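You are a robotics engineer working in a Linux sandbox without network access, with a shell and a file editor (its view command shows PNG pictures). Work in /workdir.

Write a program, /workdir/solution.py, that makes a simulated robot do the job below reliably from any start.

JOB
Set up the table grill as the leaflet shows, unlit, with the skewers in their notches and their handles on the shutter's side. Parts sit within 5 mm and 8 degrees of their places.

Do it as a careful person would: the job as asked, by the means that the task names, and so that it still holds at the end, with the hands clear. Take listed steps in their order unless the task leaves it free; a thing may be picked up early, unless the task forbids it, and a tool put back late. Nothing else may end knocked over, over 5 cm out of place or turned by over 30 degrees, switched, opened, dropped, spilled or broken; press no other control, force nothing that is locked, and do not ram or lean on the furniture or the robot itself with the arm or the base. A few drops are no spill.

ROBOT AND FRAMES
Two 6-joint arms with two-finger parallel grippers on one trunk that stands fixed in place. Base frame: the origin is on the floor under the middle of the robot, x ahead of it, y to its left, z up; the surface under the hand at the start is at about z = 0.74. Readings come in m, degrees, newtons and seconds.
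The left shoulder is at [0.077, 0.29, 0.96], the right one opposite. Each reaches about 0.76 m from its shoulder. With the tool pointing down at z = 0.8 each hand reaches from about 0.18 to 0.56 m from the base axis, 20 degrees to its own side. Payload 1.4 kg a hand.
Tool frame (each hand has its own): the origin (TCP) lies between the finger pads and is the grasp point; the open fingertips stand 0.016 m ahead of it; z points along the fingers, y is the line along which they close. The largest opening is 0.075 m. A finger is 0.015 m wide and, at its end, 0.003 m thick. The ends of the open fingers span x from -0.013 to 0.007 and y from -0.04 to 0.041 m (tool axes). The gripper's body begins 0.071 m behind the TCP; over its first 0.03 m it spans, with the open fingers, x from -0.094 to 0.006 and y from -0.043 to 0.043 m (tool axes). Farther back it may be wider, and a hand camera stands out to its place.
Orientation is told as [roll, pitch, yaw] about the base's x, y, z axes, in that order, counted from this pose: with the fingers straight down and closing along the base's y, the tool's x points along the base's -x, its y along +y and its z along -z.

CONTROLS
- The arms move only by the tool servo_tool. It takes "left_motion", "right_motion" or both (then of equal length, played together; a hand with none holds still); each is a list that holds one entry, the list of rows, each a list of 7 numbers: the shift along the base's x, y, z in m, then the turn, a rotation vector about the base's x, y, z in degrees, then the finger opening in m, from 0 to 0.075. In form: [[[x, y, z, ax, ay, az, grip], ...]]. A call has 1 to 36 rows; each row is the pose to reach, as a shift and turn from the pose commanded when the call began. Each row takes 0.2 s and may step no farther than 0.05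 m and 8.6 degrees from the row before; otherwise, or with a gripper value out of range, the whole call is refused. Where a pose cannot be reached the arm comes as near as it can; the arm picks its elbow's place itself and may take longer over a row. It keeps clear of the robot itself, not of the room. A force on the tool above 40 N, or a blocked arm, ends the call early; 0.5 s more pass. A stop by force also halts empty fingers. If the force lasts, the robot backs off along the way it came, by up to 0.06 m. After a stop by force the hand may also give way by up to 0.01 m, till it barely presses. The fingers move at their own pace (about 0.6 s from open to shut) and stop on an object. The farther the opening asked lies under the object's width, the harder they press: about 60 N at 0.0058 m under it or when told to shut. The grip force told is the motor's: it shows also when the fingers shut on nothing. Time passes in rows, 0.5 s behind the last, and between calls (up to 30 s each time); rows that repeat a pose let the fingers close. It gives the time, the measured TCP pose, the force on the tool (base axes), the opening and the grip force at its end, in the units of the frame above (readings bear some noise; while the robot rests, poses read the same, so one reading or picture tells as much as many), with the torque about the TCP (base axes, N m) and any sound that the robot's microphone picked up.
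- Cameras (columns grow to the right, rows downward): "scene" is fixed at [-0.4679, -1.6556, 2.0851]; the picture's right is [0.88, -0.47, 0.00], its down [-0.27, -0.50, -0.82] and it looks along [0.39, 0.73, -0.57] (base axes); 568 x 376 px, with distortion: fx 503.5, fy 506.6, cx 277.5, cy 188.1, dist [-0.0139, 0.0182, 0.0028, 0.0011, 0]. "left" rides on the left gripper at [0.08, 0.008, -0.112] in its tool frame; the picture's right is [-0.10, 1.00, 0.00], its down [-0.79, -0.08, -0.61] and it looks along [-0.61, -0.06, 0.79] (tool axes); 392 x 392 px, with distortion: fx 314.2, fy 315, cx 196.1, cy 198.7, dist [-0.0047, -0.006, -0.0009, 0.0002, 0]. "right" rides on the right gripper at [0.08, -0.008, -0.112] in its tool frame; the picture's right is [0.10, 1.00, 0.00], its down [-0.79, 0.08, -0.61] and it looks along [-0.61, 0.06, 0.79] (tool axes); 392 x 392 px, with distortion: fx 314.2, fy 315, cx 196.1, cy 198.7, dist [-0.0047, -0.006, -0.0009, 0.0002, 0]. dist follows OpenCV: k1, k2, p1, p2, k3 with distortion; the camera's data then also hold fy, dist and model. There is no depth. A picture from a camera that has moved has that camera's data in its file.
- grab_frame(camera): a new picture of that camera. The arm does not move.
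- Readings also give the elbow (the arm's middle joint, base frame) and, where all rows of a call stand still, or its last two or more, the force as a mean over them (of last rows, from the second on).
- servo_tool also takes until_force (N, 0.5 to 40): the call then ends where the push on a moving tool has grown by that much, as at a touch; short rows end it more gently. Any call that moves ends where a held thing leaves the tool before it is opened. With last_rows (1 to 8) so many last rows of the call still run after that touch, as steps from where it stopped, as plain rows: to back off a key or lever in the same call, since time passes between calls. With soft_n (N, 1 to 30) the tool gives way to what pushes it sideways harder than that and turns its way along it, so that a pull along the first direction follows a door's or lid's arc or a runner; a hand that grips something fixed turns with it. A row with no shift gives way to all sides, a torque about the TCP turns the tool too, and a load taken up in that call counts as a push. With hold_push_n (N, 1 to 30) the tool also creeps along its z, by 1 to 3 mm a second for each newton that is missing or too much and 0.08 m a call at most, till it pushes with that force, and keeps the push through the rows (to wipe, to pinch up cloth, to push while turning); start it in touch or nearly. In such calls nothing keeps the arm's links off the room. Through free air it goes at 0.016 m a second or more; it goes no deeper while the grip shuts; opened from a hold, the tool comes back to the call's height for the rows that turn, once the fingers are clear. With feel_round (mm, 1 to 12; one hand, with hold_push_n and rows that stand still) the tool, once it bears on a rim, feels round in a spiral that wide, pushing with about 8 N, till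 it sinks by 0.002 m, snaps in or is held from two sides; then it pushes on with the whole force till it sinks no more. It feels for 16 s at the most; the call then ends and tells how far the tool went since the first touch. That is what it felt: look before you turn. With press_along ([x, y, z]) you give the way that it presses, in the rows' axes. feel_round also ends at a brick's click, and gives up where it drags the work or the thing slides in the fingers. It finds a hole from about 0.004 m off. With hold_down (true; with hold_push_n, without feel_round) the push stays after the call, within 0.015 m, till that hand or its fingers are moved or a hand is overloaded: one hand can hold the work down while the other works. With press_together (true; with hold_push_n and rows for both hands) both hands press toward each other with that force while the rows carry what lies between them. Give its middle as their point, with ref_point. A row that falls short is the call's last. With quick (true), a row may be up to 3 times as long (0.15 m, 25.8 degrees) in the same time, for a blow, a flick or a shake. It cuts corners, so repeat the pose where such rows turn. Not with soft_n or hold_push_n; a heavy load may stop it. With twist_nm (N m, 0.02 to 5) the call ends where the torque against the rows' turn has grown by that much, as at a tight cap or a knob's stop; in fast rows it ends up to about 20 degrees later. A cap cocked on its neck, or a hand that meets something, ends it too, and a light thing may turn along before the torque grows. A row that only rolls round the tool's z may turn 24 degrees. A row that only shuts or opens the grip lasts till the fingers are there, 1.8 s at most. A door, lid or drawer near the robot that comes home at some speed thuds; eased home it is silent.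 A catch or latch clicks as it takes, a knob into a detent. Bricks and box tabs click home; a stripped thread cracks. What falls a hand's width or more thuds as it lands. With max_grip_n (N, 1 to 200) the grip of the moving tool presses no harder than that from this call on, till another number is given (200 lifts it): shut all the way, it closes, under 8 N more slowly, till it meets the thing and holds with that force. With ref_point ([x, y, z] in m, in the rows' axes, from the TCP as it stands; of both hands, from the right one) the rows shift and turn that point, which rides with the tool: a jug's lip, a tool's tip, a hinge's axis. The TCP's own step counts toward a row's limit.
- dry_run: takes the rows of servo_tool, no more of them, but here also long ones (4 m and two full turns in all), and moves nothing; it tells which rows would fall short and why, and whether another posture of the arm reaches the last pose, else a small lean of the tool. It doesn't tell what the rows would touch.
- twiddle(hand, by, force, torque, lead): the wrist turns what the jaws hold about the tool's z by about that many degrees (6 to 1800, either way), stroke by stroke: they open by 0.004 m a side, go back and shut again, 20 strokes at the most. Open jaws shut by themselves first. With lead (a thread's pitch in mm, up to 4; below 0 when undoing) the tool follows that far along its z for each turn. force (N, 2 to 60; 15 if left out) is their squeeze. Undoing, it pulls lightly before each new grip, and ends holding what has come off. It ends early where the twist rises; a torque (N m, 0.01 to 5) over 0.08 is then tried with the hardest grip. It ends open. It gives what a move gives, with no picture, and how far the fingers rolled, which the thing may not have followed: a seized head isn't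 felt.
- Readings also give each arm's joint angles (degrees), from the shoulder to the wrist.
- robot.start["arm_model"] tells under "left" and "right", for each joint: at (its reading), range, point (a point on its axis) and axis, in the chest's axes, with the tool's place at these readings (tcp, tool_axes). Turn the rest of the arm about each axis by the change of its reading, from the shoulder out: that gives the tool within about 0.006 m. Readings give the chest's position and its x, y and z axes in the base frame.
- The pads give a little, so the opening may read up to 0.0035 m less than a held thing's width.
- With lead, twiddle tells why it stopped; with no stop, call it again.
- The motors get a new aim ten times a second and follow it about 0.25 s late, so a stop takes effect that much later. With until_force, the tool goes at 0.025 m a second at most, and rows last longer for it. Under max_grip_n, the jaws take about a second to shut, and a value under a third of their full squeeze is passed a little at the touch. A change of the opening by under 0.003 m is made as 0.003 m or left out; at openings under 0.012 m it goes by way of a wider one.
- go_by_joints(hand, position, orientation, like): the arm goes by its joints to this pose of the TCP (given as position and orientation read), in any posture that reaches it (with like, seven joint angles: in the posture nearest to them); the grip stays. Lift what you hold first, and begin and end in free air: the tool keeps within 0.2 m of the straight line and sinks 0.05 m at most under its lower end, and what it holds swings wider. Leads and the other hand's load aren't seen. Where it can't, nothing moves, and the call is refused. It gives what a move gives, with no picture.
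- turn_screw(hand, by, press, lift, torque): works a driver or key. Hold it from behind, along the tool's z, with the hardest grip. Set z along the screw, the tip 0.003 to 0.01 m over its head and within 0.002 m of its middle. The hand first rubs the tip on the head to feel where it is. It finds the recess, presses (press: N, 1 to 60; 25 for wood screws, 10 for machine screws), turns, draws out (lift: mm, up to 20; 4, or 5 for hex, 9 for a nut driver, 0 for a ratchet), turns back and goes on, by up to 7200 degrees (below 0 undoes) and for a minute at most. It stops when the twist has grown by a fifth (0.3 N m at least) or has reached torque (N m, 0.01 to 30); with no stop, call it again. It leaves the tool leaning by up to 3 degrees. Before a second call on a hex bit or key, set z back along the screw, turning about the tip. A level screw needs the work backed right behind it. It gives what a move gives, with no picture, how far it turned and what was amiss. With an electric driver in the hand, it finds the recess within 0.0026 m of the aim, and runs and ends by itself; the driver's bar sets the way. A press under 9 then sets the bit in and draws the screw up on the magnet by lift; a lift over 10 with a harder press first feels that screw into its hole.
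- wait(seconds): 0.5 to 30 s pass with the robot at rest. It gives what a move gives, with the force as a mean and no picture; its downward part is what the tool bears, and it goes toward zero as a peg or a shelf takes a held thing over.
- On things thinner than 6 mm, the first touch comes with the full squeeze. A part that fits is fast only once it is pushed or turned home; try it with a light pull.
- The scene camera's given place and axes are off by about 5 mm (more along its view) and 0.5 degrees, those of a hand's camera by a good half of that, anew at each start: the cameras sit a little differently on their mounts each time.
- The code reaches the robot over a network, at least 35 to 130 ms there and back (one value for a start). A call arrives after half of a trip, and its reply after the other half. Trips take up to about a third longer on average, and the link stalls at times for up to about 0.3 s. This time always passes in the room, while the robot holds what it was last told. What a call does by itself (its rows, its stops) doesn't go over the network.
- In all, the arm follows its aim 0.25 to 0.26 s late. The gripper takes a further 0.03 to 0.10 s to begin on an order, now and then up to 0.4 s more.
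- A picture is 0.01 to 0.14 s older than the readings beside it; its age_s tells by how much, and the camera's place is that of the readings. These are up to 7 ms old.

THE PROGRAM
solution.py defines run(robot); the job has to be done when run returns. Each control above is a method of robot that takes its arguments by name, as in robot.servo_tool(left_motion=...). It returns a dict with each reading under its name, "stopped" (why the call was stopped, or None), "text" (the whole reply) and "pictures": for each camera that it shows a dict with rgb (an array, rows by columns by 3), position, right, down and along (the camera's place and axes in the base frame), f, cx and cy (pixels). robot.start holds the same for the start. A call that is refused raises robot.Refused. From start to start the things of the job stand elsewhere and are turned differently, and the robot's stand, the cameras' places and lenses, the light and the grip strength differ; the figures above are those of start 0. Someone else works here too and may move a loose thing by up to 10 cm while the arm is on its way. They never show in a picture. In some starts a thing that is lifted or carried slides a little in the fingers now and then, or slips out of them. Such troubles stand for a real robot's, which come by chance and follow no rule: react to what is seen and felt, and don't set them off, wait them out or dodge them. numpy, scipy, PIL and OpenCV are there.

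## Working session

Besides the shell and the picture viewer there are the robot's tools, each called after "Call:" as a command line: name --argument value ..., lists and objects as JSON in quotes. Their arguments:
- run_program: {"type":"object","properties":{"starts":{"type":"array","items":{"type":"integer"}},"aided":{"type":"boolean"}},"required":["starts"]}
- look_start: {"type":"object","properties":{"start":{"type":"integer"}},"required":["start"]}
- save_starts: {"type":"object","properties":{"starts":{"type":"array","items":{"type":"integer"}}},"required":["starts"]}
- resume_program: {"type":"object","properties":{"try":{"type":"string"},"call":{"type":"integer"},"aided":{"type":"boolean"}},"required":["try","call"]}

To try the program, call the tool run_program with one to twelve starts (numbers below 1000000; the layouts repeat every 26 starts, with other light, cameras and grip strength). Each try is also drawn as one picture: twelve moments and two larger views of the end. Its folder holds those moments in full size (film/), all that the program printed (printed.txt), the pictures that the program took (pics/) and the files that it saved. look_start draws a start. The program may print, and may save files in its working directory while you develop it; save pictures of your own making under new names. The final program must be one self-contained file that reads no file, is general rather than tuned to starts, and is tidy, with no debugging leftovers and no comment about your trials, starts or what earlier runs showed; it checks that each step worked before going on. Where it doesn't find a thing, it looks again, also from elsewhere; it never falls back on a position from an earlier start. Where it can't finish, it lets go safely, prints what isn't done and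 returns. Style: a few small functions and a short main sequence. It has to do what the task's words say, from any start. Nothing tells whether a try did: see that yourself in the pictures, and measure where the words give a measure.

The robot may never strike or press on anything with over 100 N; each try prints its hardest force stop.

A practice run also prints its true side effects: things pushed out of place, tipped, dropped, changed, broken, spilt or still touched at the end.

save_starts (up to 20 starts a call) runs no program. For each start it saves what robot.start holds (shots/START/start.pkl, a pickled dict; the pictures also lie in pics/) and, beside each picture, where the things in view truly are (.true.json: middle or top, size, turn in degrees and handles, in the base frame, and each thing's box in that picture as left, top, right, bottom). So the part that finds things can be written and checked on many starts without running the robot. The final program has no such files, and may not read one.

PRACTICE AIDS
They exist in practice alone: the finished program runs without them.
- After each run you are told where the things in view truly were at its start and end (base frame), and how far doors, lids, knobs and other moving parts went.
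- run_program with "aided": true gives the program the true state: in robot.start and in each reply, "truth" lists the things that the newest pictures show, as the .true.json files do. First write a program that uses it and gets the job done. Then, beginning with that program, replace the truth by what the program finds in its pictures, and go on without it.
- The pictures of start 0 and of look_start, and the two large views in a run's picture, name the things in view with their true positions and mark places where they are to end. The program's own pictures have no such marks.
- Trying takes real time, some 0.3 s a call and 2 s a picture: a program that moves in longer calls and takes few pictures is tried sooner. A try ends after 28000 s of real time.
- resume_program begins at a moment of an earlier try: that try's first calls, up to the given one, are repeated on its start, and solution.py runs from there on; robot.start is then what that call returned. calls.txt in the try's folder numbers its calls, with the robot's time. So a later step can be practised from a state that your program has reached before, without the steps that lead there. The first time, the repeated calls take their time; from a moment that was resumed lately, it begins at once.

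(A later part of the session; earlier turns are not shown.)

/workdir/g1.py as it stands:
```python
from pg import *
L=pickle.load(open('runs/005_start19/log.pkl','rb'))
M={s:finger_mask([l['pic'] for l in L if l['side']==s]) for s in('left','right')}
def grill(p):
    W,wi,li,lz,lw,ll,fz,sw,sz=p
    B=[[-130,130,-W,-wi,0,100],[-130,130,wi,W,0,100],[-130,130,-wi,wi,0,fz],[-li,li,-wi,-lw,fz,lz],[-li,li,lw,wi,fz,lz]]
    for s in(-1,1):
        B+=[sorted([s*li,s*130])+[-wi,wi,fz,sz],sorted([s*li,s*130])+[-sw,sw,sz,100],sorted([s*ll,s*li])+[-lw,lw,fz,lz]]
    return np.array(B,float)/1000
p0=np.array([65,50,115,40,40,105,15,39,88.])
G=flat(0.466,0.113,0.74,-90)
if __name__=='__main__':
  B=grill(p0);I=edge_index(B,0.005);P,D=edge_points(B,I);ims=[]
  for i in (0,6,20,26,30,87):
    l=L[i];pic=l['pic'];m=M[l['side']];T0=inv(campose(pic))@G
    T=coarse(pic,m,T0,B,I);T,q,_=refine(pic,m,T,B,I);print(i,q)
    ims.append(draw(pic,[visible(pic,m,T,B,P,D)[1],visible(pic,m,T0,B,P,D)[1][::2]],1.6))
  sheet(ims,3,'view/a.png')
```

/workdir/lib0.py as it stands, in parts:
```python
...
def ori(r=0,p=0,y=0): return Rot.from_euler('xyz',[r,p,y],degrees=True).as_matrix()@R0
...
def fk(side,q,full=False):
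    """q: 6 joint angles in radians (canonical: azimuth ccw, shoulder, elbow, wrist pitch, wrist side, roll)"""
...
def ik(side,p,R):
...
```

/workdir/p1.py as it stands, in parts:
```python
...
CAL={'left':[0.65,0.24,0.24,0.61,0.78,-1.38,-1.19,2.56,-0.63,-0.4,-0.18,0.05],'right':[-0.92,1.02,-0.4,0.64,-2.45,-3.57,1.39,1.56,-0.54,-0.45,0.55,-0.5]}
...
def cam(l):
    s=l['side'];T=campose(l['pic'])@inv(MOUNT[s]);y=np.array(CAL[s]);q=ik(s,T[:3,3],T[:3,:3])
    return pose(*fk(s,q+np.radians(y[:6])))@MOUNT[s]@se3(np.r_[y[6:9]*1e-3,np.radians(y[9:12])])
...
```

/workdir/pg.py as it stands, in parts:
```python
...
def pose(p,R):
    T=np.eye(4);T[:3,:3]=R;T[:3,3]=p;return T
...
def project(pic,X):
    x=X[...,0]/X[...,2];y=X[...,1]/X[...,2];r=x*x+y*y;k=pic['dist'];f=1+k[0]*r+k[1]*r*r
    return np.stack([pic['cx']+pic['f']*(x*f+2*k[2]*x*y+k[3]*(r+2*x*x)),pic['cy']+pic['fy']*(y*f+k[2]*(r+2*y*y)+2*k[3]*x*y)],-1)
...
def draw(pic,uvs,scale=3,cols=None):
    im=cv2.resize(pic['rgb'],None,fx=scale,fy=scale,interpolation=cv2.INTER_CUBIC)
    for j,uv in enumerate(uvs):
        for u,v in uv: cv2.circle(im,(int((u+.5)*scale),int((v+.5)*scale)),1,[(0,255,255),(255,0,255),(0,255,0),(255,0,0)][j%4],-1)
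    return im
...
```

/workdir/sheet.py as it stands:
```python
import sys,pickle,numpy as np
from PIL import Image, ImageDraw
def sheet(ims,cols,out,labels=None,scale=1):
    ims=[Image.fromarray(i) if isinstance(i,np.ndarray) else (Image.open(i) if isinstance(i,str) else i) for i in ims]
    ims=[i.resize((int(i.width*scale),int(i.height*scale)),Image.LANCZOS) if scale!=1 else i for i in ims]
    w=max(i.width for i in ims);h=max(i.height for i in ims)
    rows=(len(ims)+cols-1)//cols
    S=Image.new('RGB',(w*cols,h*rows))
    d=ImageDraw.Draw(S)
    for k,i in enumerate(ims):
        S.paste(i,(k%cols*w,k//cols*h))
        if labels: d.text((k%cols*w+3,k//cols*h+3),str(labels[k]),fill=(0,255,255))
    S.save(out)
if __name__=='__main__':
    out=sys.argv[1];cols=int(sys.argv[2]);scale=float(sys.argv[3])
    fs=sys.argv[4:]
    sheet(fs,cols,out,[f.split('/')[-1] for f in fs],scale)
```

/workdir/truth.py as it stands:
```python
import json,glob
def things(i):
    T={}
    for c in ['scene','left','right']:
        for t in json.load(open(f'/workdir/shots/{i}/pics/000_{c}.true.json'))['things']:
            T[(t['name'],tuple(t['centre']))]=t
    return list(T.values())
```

View /workdir/view/a.png

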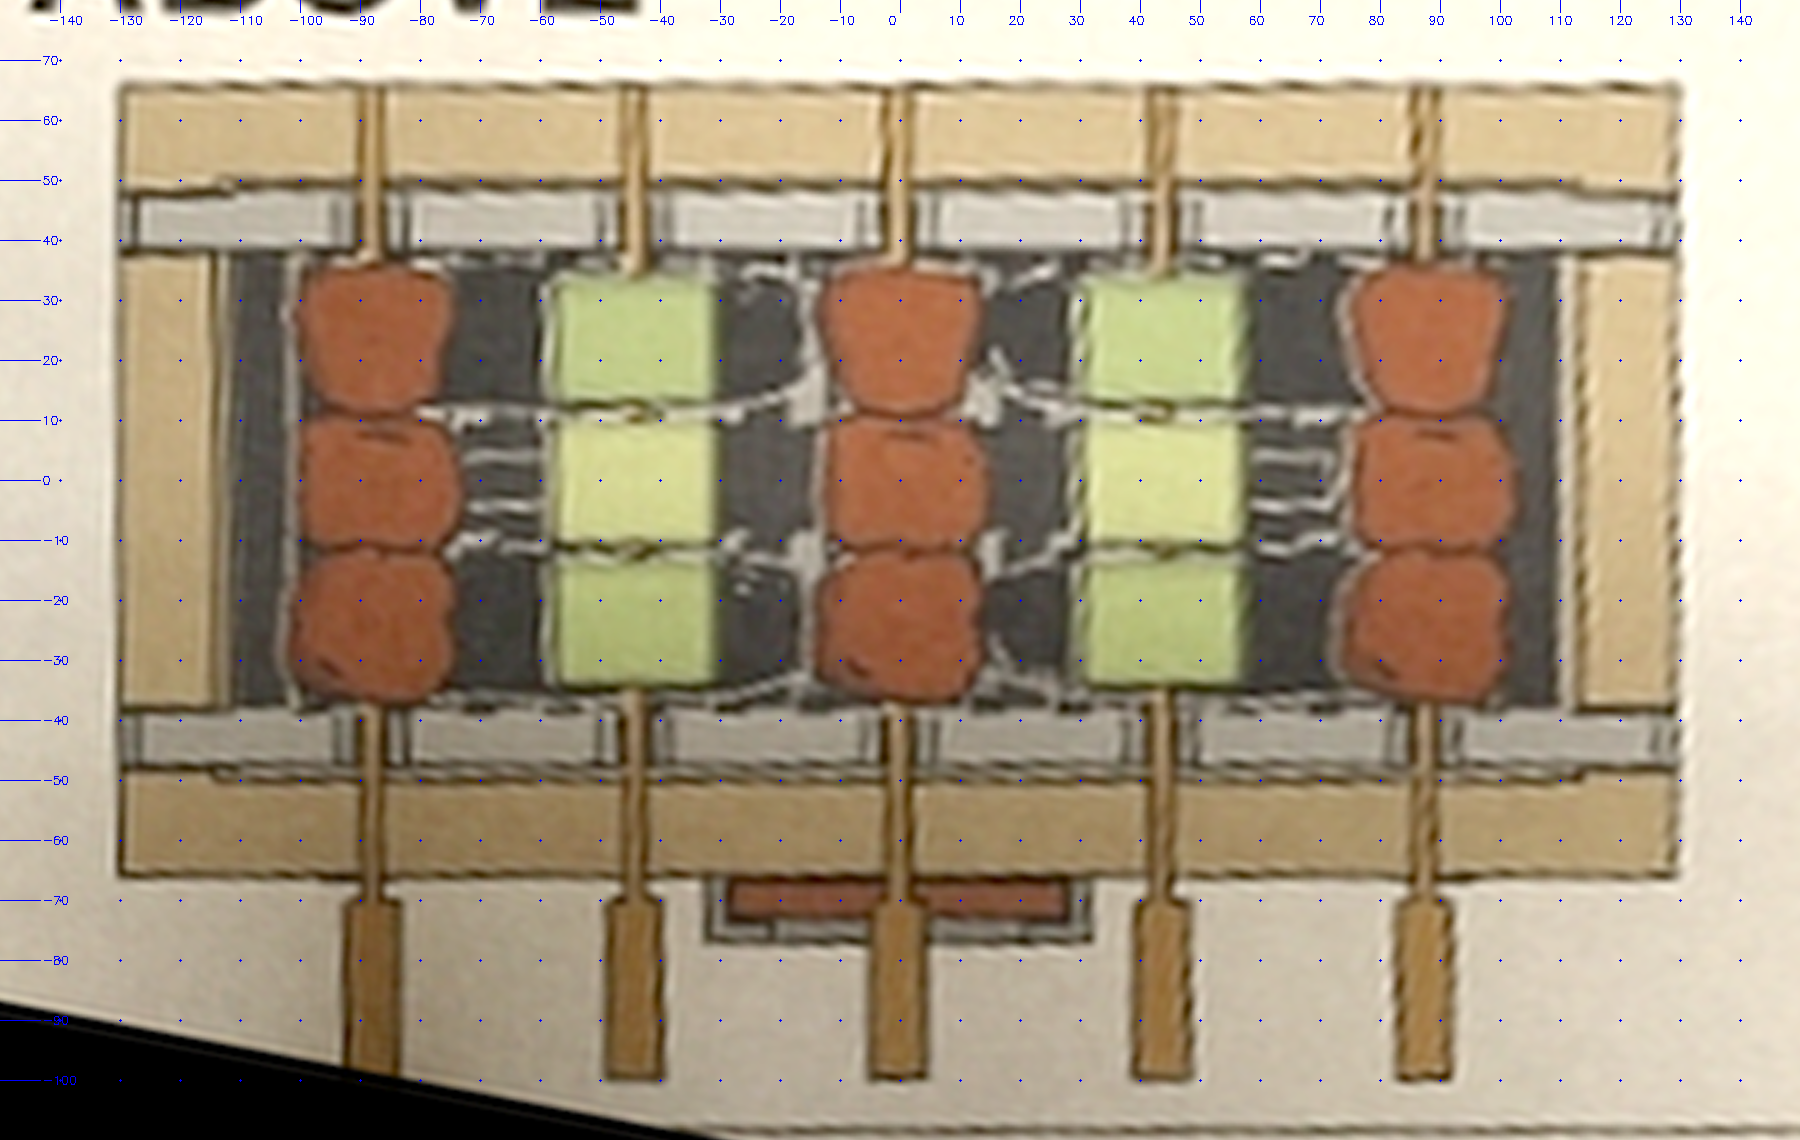

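View /workdir/view/b.png

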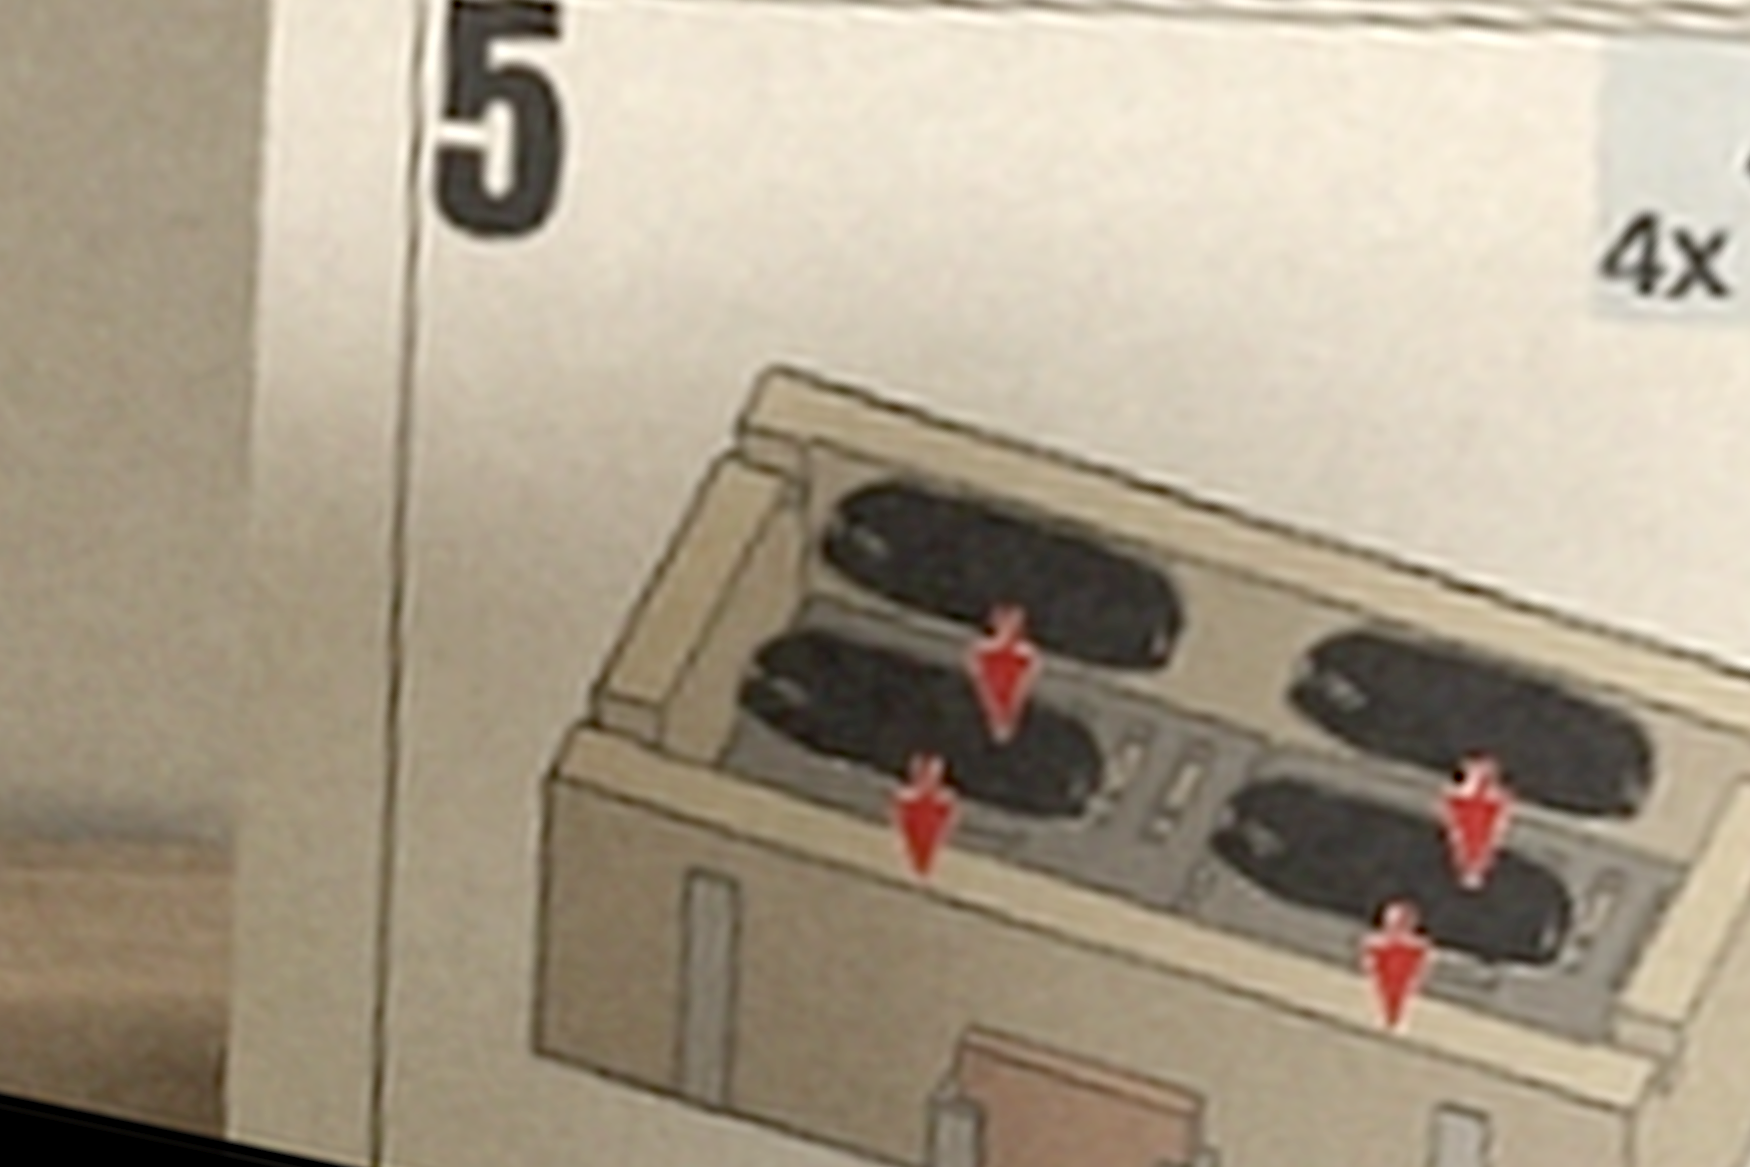

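```bash
cd /workdir; cat > f1.py <<'E'
from p1 import *
L6=pickle.load(open('runs/006_start19/log.pkl','rb'))
Gp=[l for l in L6 if l['tag']=='grip'];O=[l for l in L6 if l['tag']=='open']
def tool(l,s):
    q=ik(s,np.array(l['read'][s+'_position']),ori(*l['read'][s+'_orientation']));return pose(*fk(s,q+np.radians(CAL[s][:6])))
if __name__=='__main__':
  ims=[]
  for l in Gp:
    T=inv(cam(l))@tool(l,'left');print(inv(T)[:3,3],l['read']['left_gripper_width'])
    im=np.clip((l['pic']['rgb']/255.)**0.6*280,0,255).astype(np.uint8)
    ims.append(draw(dict(rgb=im),[project(l['pic'],app(T,np.array([[0,s*l['read']['left_gripper_width']/2,z] for s in(-1,1) for z in(0.016,0,-0.071)])))],2)[:500])
  sheet(ims,3,'view/a.png',range(7),0.85)
  sheet([np.clip((l['pic']['rgb']/255.)**0.6*280,0,255).astype(np.uint8) for l in O],3,'view/b.png',[l['read']['left_gripper_width'] for l in O],1.5)
E
python f1.py
```

```text
[ 0.02 -0.35 -0.07] 0.075
[-0.06 -0.35 -0.08] 0.075
[-0.34 -0.13 -0.08] 0.075
[-0.08 -0.33 -0.08] 0.075
[ 0.32 -0.01 -0.08] 0.075
[ 0.31 -0.   -0.08] 0.0199
[ 0.28 -0.14 -0.08] 0.0199
```

View /workdir/view/a.png

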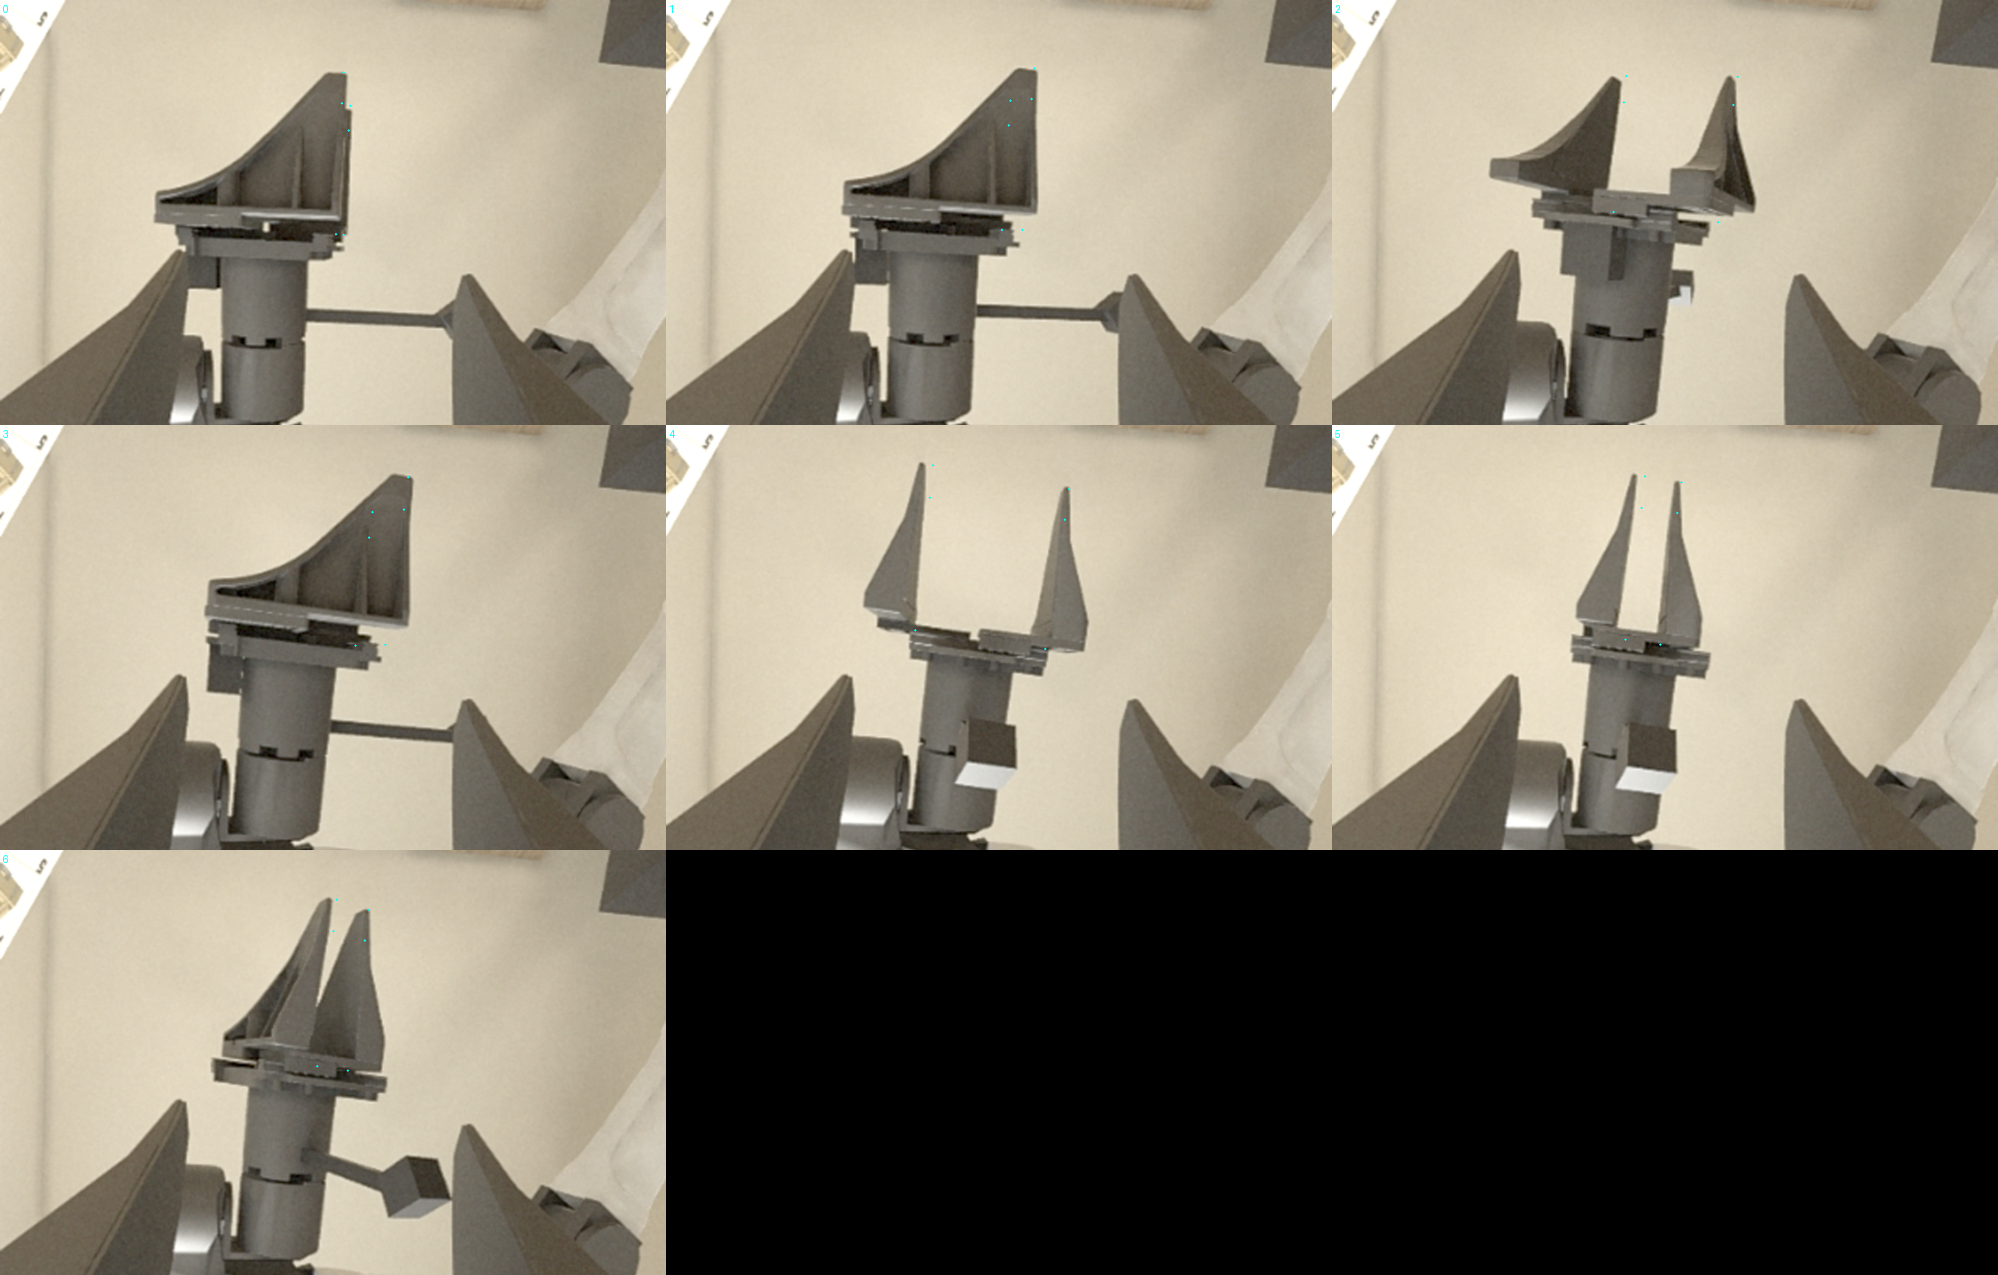

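View /workdir/view/b.png

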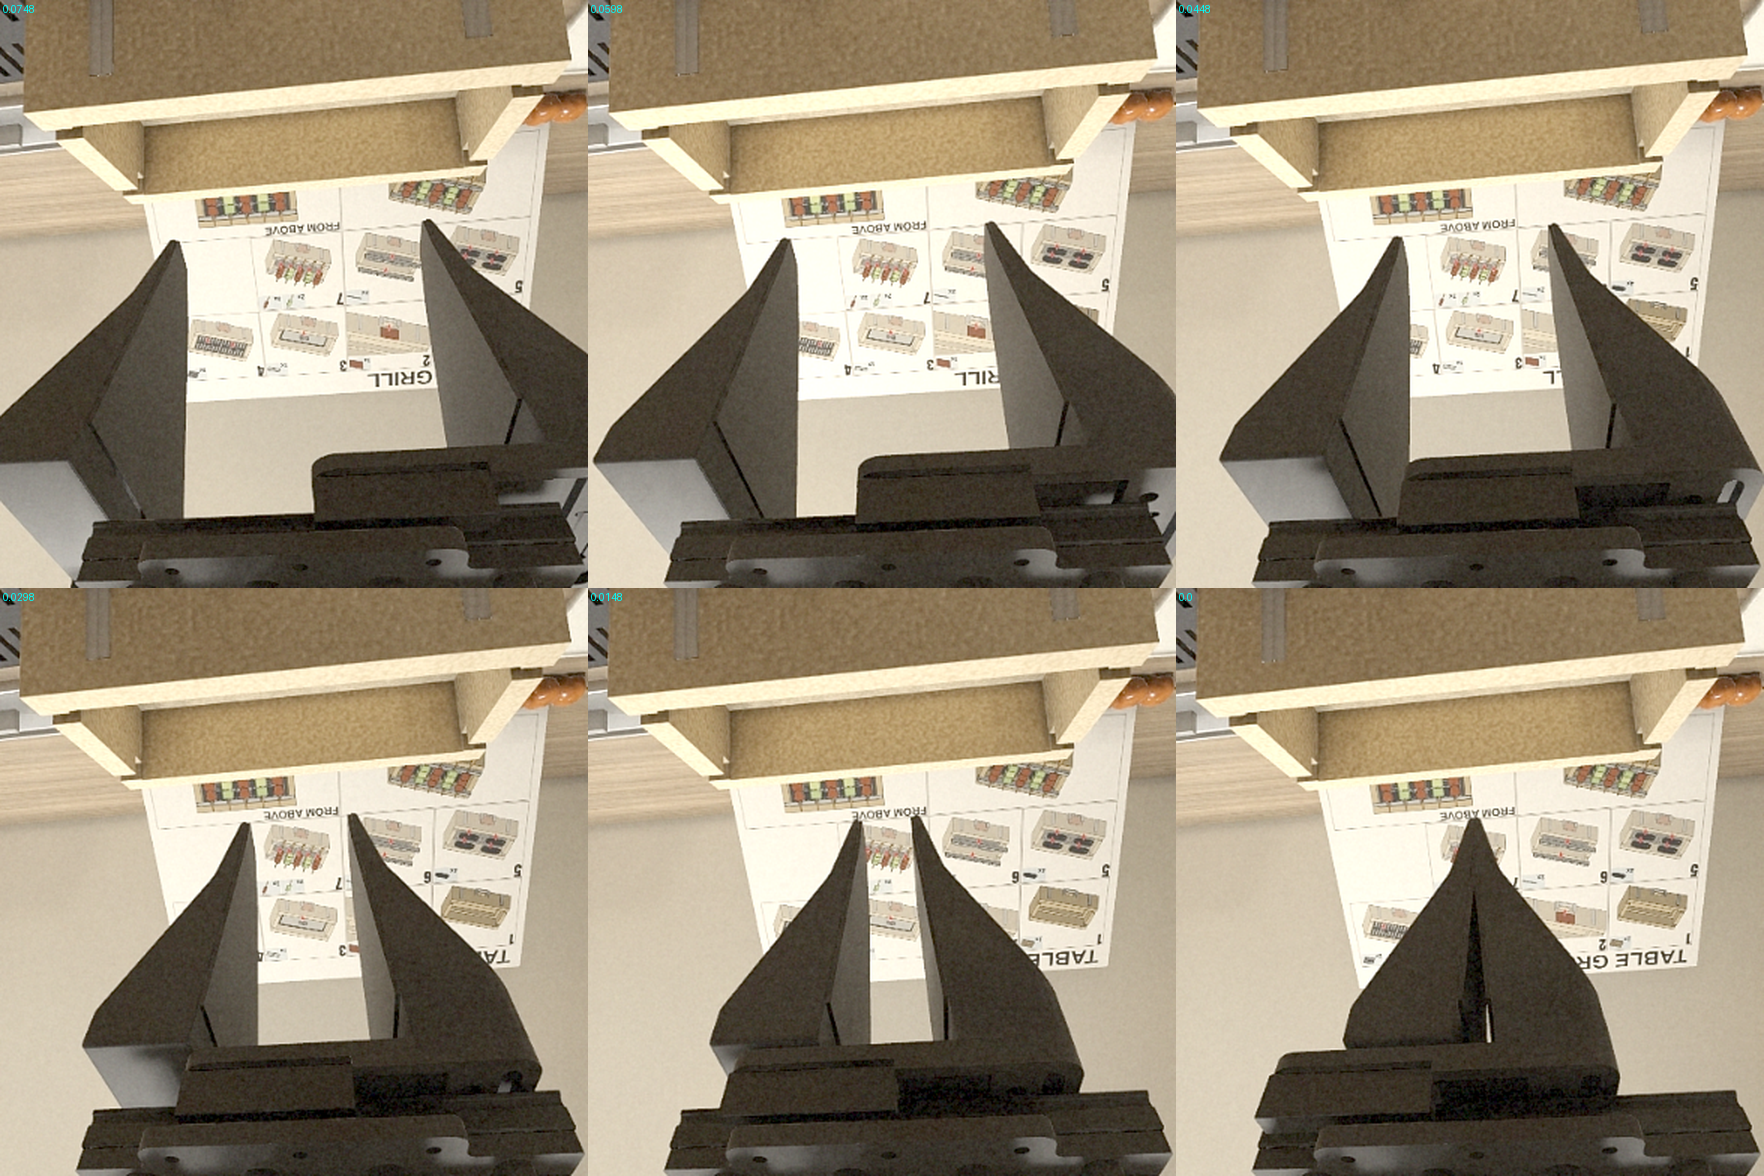

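```bash
cd /workdir; cat > f2.py <<'E'
from f1 import *
def plane(l,f,u0,u1,k=5):
    T=inv(cam(l))@tool(l,'left');u,v=np.meshgrid(np.arange(u0,u1,1/k),np.arange(-160,30,1/k))
    uv=project(l['pic'],app(T,f(u,v)/1000)).astype(np.float32)
    im=cv2.remap(np.clip((l['pic']['rgb']/255.)**0.6*280,0,255).astype(np.uint8),uv[...,0],uv[...,1],cv2.INTER_CUBIC)
    for x in range(u0,u1,10):
        cv2.putText(im,str(x),((x-u0)*k-10,12),0,0.4,(0,0,255))
        for y in range(-160,30,10):cv2.circle(im,((x-u0)*k,(y+160)*k),1,(255,0,0),-1)
    for y in range(-160,30,10):cv2.putText(im,str(y),(0,(y+160)*k+4),0,0.4,(0,0,255))
    return im
sheet([plane(Gp[0],lambda u,v:np.stack([u,0*u-40,v],-1),-110,50),plane(Gp[5],lambda u,v:np.stack([0*u,u,v],-1),-70,70)],2,'view/a.png')
for l in (Gp[0],Gp[5]):print(l['read']['left_gripper_width'])
E
python f2.py; python - <<'E'
import pickle,cv2,numpy as np
from sheet import sheet
import os
os.chdir('/workdir')
L=pickle.load(open('runs/006_start19/log.pkl','rb'))
O=[l for l in L if l['tag'] in('open','push')]
sheet([O[0]['pic']['rgb'][60:150,0:130],O[0]['pic']['rgb'][30:120,270:392]],2,'view/b.png',None,7)
E
```

```text
0.075
0.0199
```

View /workdir/view/a.png

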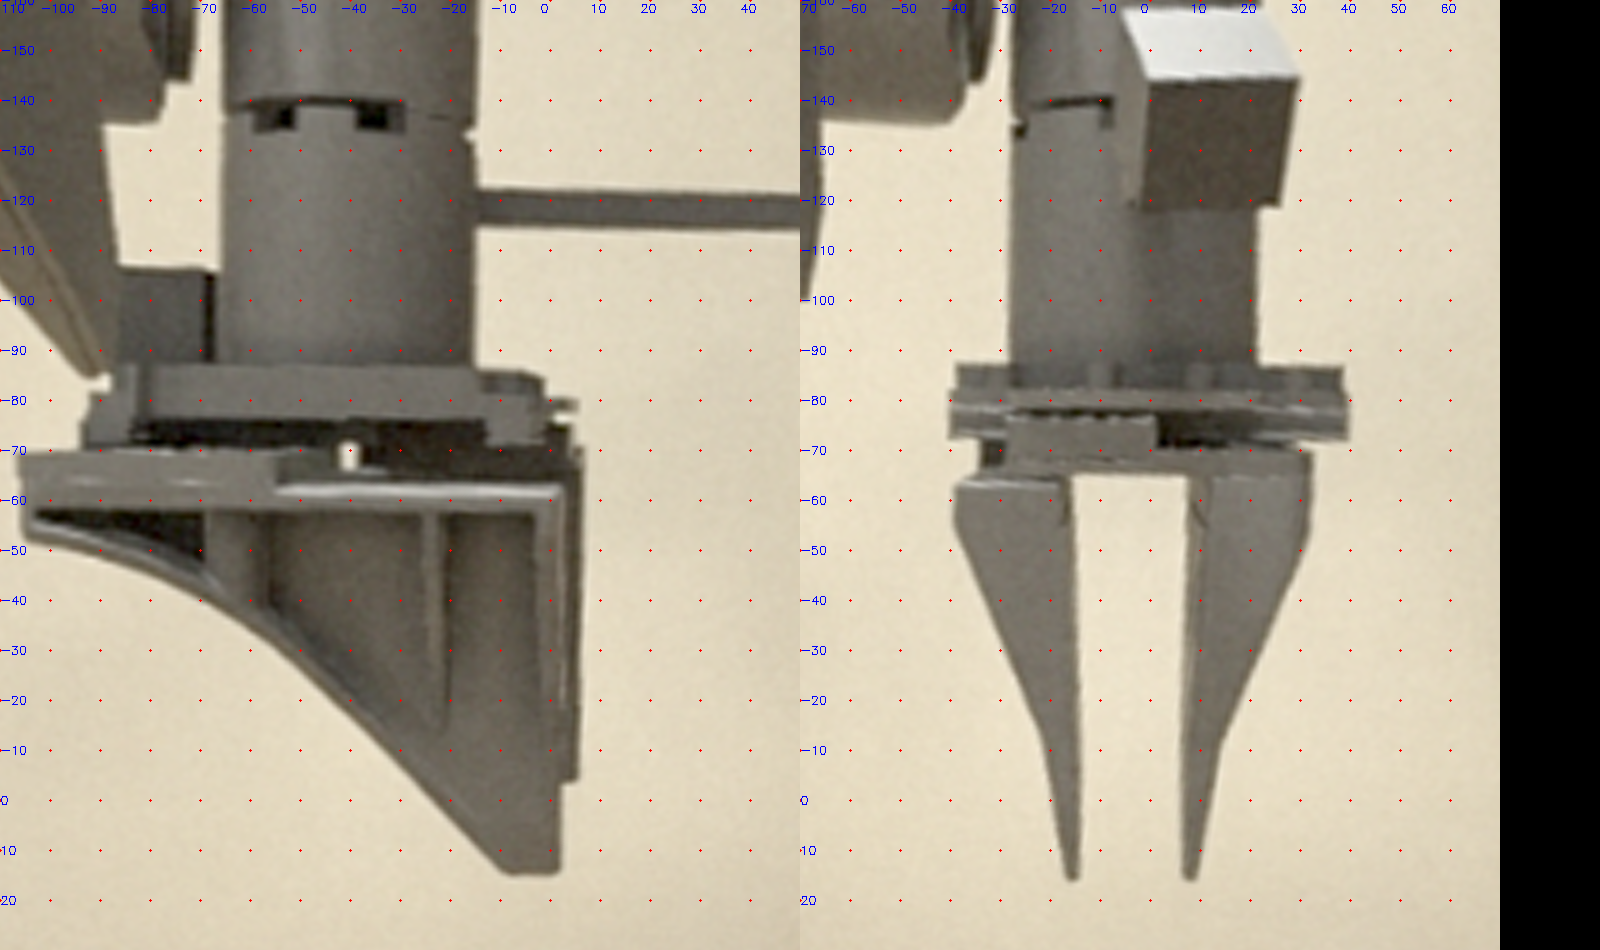

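View /workdir/view/b.png

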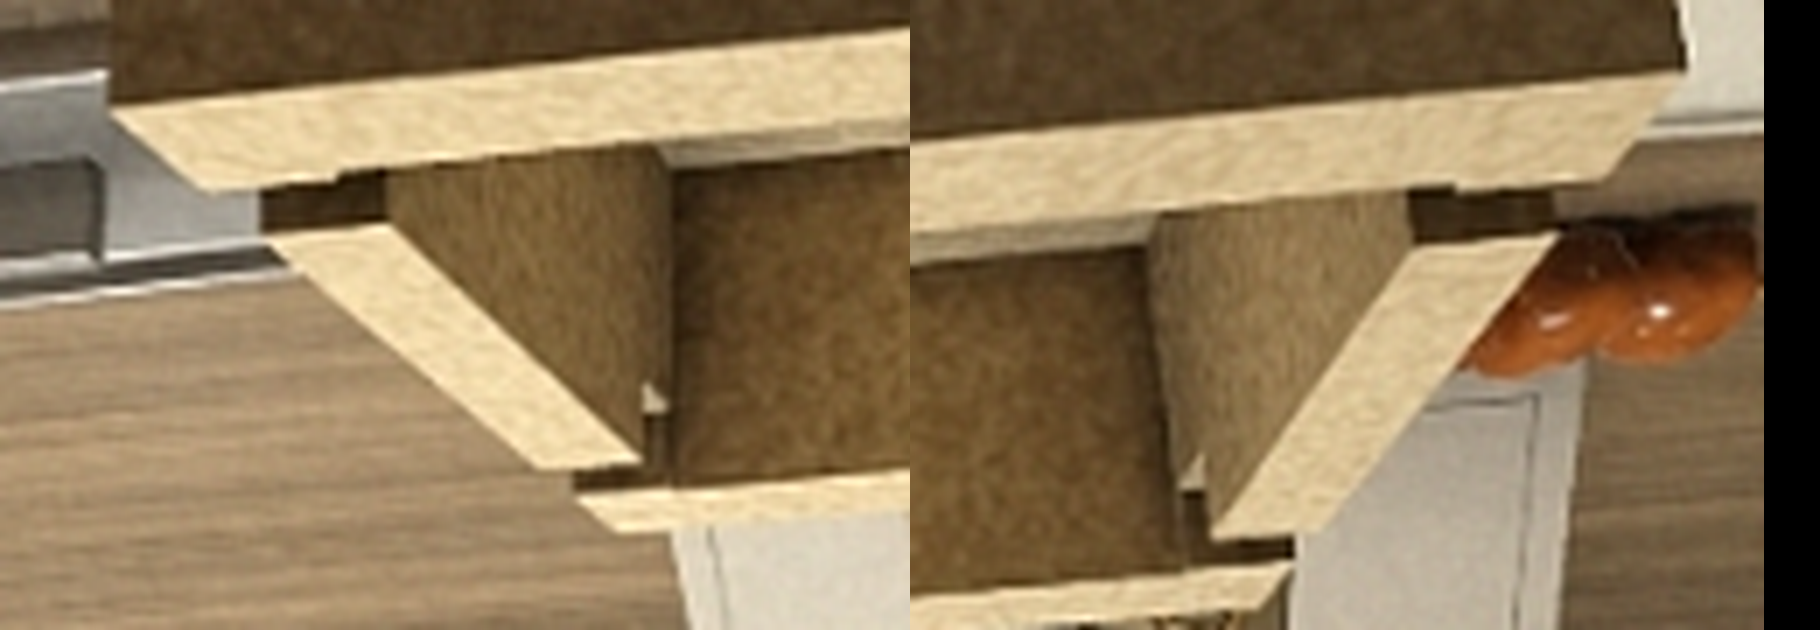

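```bash
cd /workdir; python - <<'E'
from truth import things
import numpy as np
for i in range(26):
    T=things(i)
    s=''
    for key,ab in (('grill','G'),('vent','sh'),('ash','pan'),('grate','gr'),('charcoal','ch'),('skewer rail','rl'),('chicken','C'),('leek','L'),('platter','PL')):
        for t in T:
            if key in t['name']:
                x,y,z=t['centre'];r=min(np.hypot(x-.06,y-.3),np.hypot(x-.06,y+.3))
                if key=='grill' or (x>0.555 or r>0.53) :s+=' %s(%.2f,%.2f,%d%s r%.2f)'%(ab,x,y,t['yaw'],'p' if key in('chicken','leek') and z>0.752 else '',r)
    print(i,len(T),s)
E
```

```text
0 16  G(0.46,0.01,-90 r0.49) pan(0.57,-0.26,-84 r0.51) ch(0.59,-0.06,124 r0.58) C(0.61,0.21,170 r0.55)
1 16  pan(0.64,-0.21,83 r0.58) C(0.66,0.45,169 r0.62) C(0.63,0.07,11 r0.62) L(0.57,0.37,0p r0.51)
2 16  pan(0.57,-0.20,89 r0.52) L(0.60,0.17,-15 r0.56)
3 16  pan(0.65,-0.19,94 r0.60) L(0.67,0.10,176 r0.64)
4 16  G(0.46,0.21,-90 r0.41) pan(0.55,-0.05,-84 r0.55) ch(0.61,0.26,-62 r0.55) ch(0.58,0.12,-98 r0.55)
5 16  pan(0.59,-0.14,-95 r0.56) ch(0.65,0.17,-23 r0.60) L(0.67,0.41,91 r0.62)
6 16  pan(0.62,-0.17,-92 r0.57) L(0.61,0.25,146 r0.55)
7 16  pan(0.72,-0.21,-84 r0.66) ch(0.63,0.18,-104 r0.58) L(0.59,0.34,-9p r0.53)
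8 16  pan(0.73,-0.31,-81 r0.67) gr(0.56,-0.26,-81 r0.50) ch(0.58,-0.40,-25 r0.53) C(0.75,0.16,-171 r0.70) L(0.61,0.23,175p r0.55) L(0.68,0.23,0p r0.63)
9 16  pan(0.65,-0.22,89 r0.60) ch(0.69,-0.38,36 r0.63) C(0.69,0.30,170 r0.63) L(0.65,0.08,-28 r0.63)
10 16  G(0.46,0.11,-90 r0.44) ch(0.64,-0.18,-106 r0.60) ch(0.60,0.20,-31 r0.55) ch(0.60,0.09,-89 r0.59) C(0.61,0.33,-17 r0.55)
11 16  pan(0.61,-0.23,-89 r0.56) ch(0.66,-0.02,159 r0.66) L(0.74,0.36,70 r0.68)
12 16  G(0.41,0.06,-90 r0.42) L(0.58,0.17,12 r0.54)
13 16  pan(0.69,-0.24,84 r0.63) gr(0.57,-0.20,89 r0.52) C(0.71,0.24,164 r0.66) L(0.58,0.31,-1p r0.52) L(0.63,0.31,-1p r0.57)
14 16  ch(0.66,0.29,85 r0.60) ch(0.59,0.34,53 r0.53)
15 16  pan(0.60,-0.32,100 r0.54) ch(0.63,-0.02,-92 r0.63) L(0.66,0.15,9 r0.61) L(0.57,0.29,177p r0.51)
16 16  pan(0.72,-0.29,-87 r0.66) gr(0.56,-0.24,-89 r0.50) ch(0.61,-0.39,20 r0.55) ch(0.75,0.07,142 r0.73) C(0.58,0.23,2p r0.52) L(0.65,0.26,3p r0.60) L(0.79,0.24,16 r0.73)
17 16  G(0.46,0.01,-90 r0.49) pan(0.59,-0.24,-84 r0.54) ch(0.60,-0.05,73 r0.59) L(0.71,0.31,-6 r0.65)
18 16  pan(0.70,-0.27,-96 r0.64) C(0.59,0.32,22p r0.53) L(0.64,0.34,22p r0.58) L(0.68,0.36,22p r0.63)
19 16  G(0.46,0.11,-90 r0.44) pan(0.57,-0.15,91 r0.53) C(0.61,0.35,-180 r0.56) L(0.58,0.17,-8 r0.54)
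20 16  G(0.46,-0.04,-90 r0.48) pan(0.59,-0.32,101 r0.53) L(0.63,0.23,0 r0.57)
21 16  G(0.46,0.06,-90 r0.46) C(0.67,0.39,168 r0.62)
22 16  pan(0.71,0.25,151 r0.65) gr(0.56,0.17,-73 r0.52) ch(0.53,-0.01,101 r0.55) ch(0.64,0.08,65 r0.62)
23 16  pan(0.68,-0.20,-102 r0.63) gr(0.56,-0.18,-90 r0.51) ch(0.76,0.04,73 r0.75) C(0.57,0.32,2p r0.51) L(0.62,0.32,2p r0.56) L(0.77,0.24,17 r0.72)
24 16  pan(0.64,-0.30,109 r0.58) ch(0.65,-0.12,-42 r0.62) C(0.68,0.19,1 r0.63) L(0.60,0.27,0p r0.54)
25 16  G(0.46,0.06,-90 r0.46)
```

```bash
cd /workdir; python - <<'E'
from sheet import sheet
sheet([f'shots/{i}/pics/000_{c}.png' for i in range(24) for c in ('left',)],6,'view/a.png',range(24),0.85)
sheet([f'shots/{i}/pics/000_{c}.png' for i in range(24) for c in ('right',)],6,'view/b.png',range(24),0.85)
E
```

```text
(no output)
```

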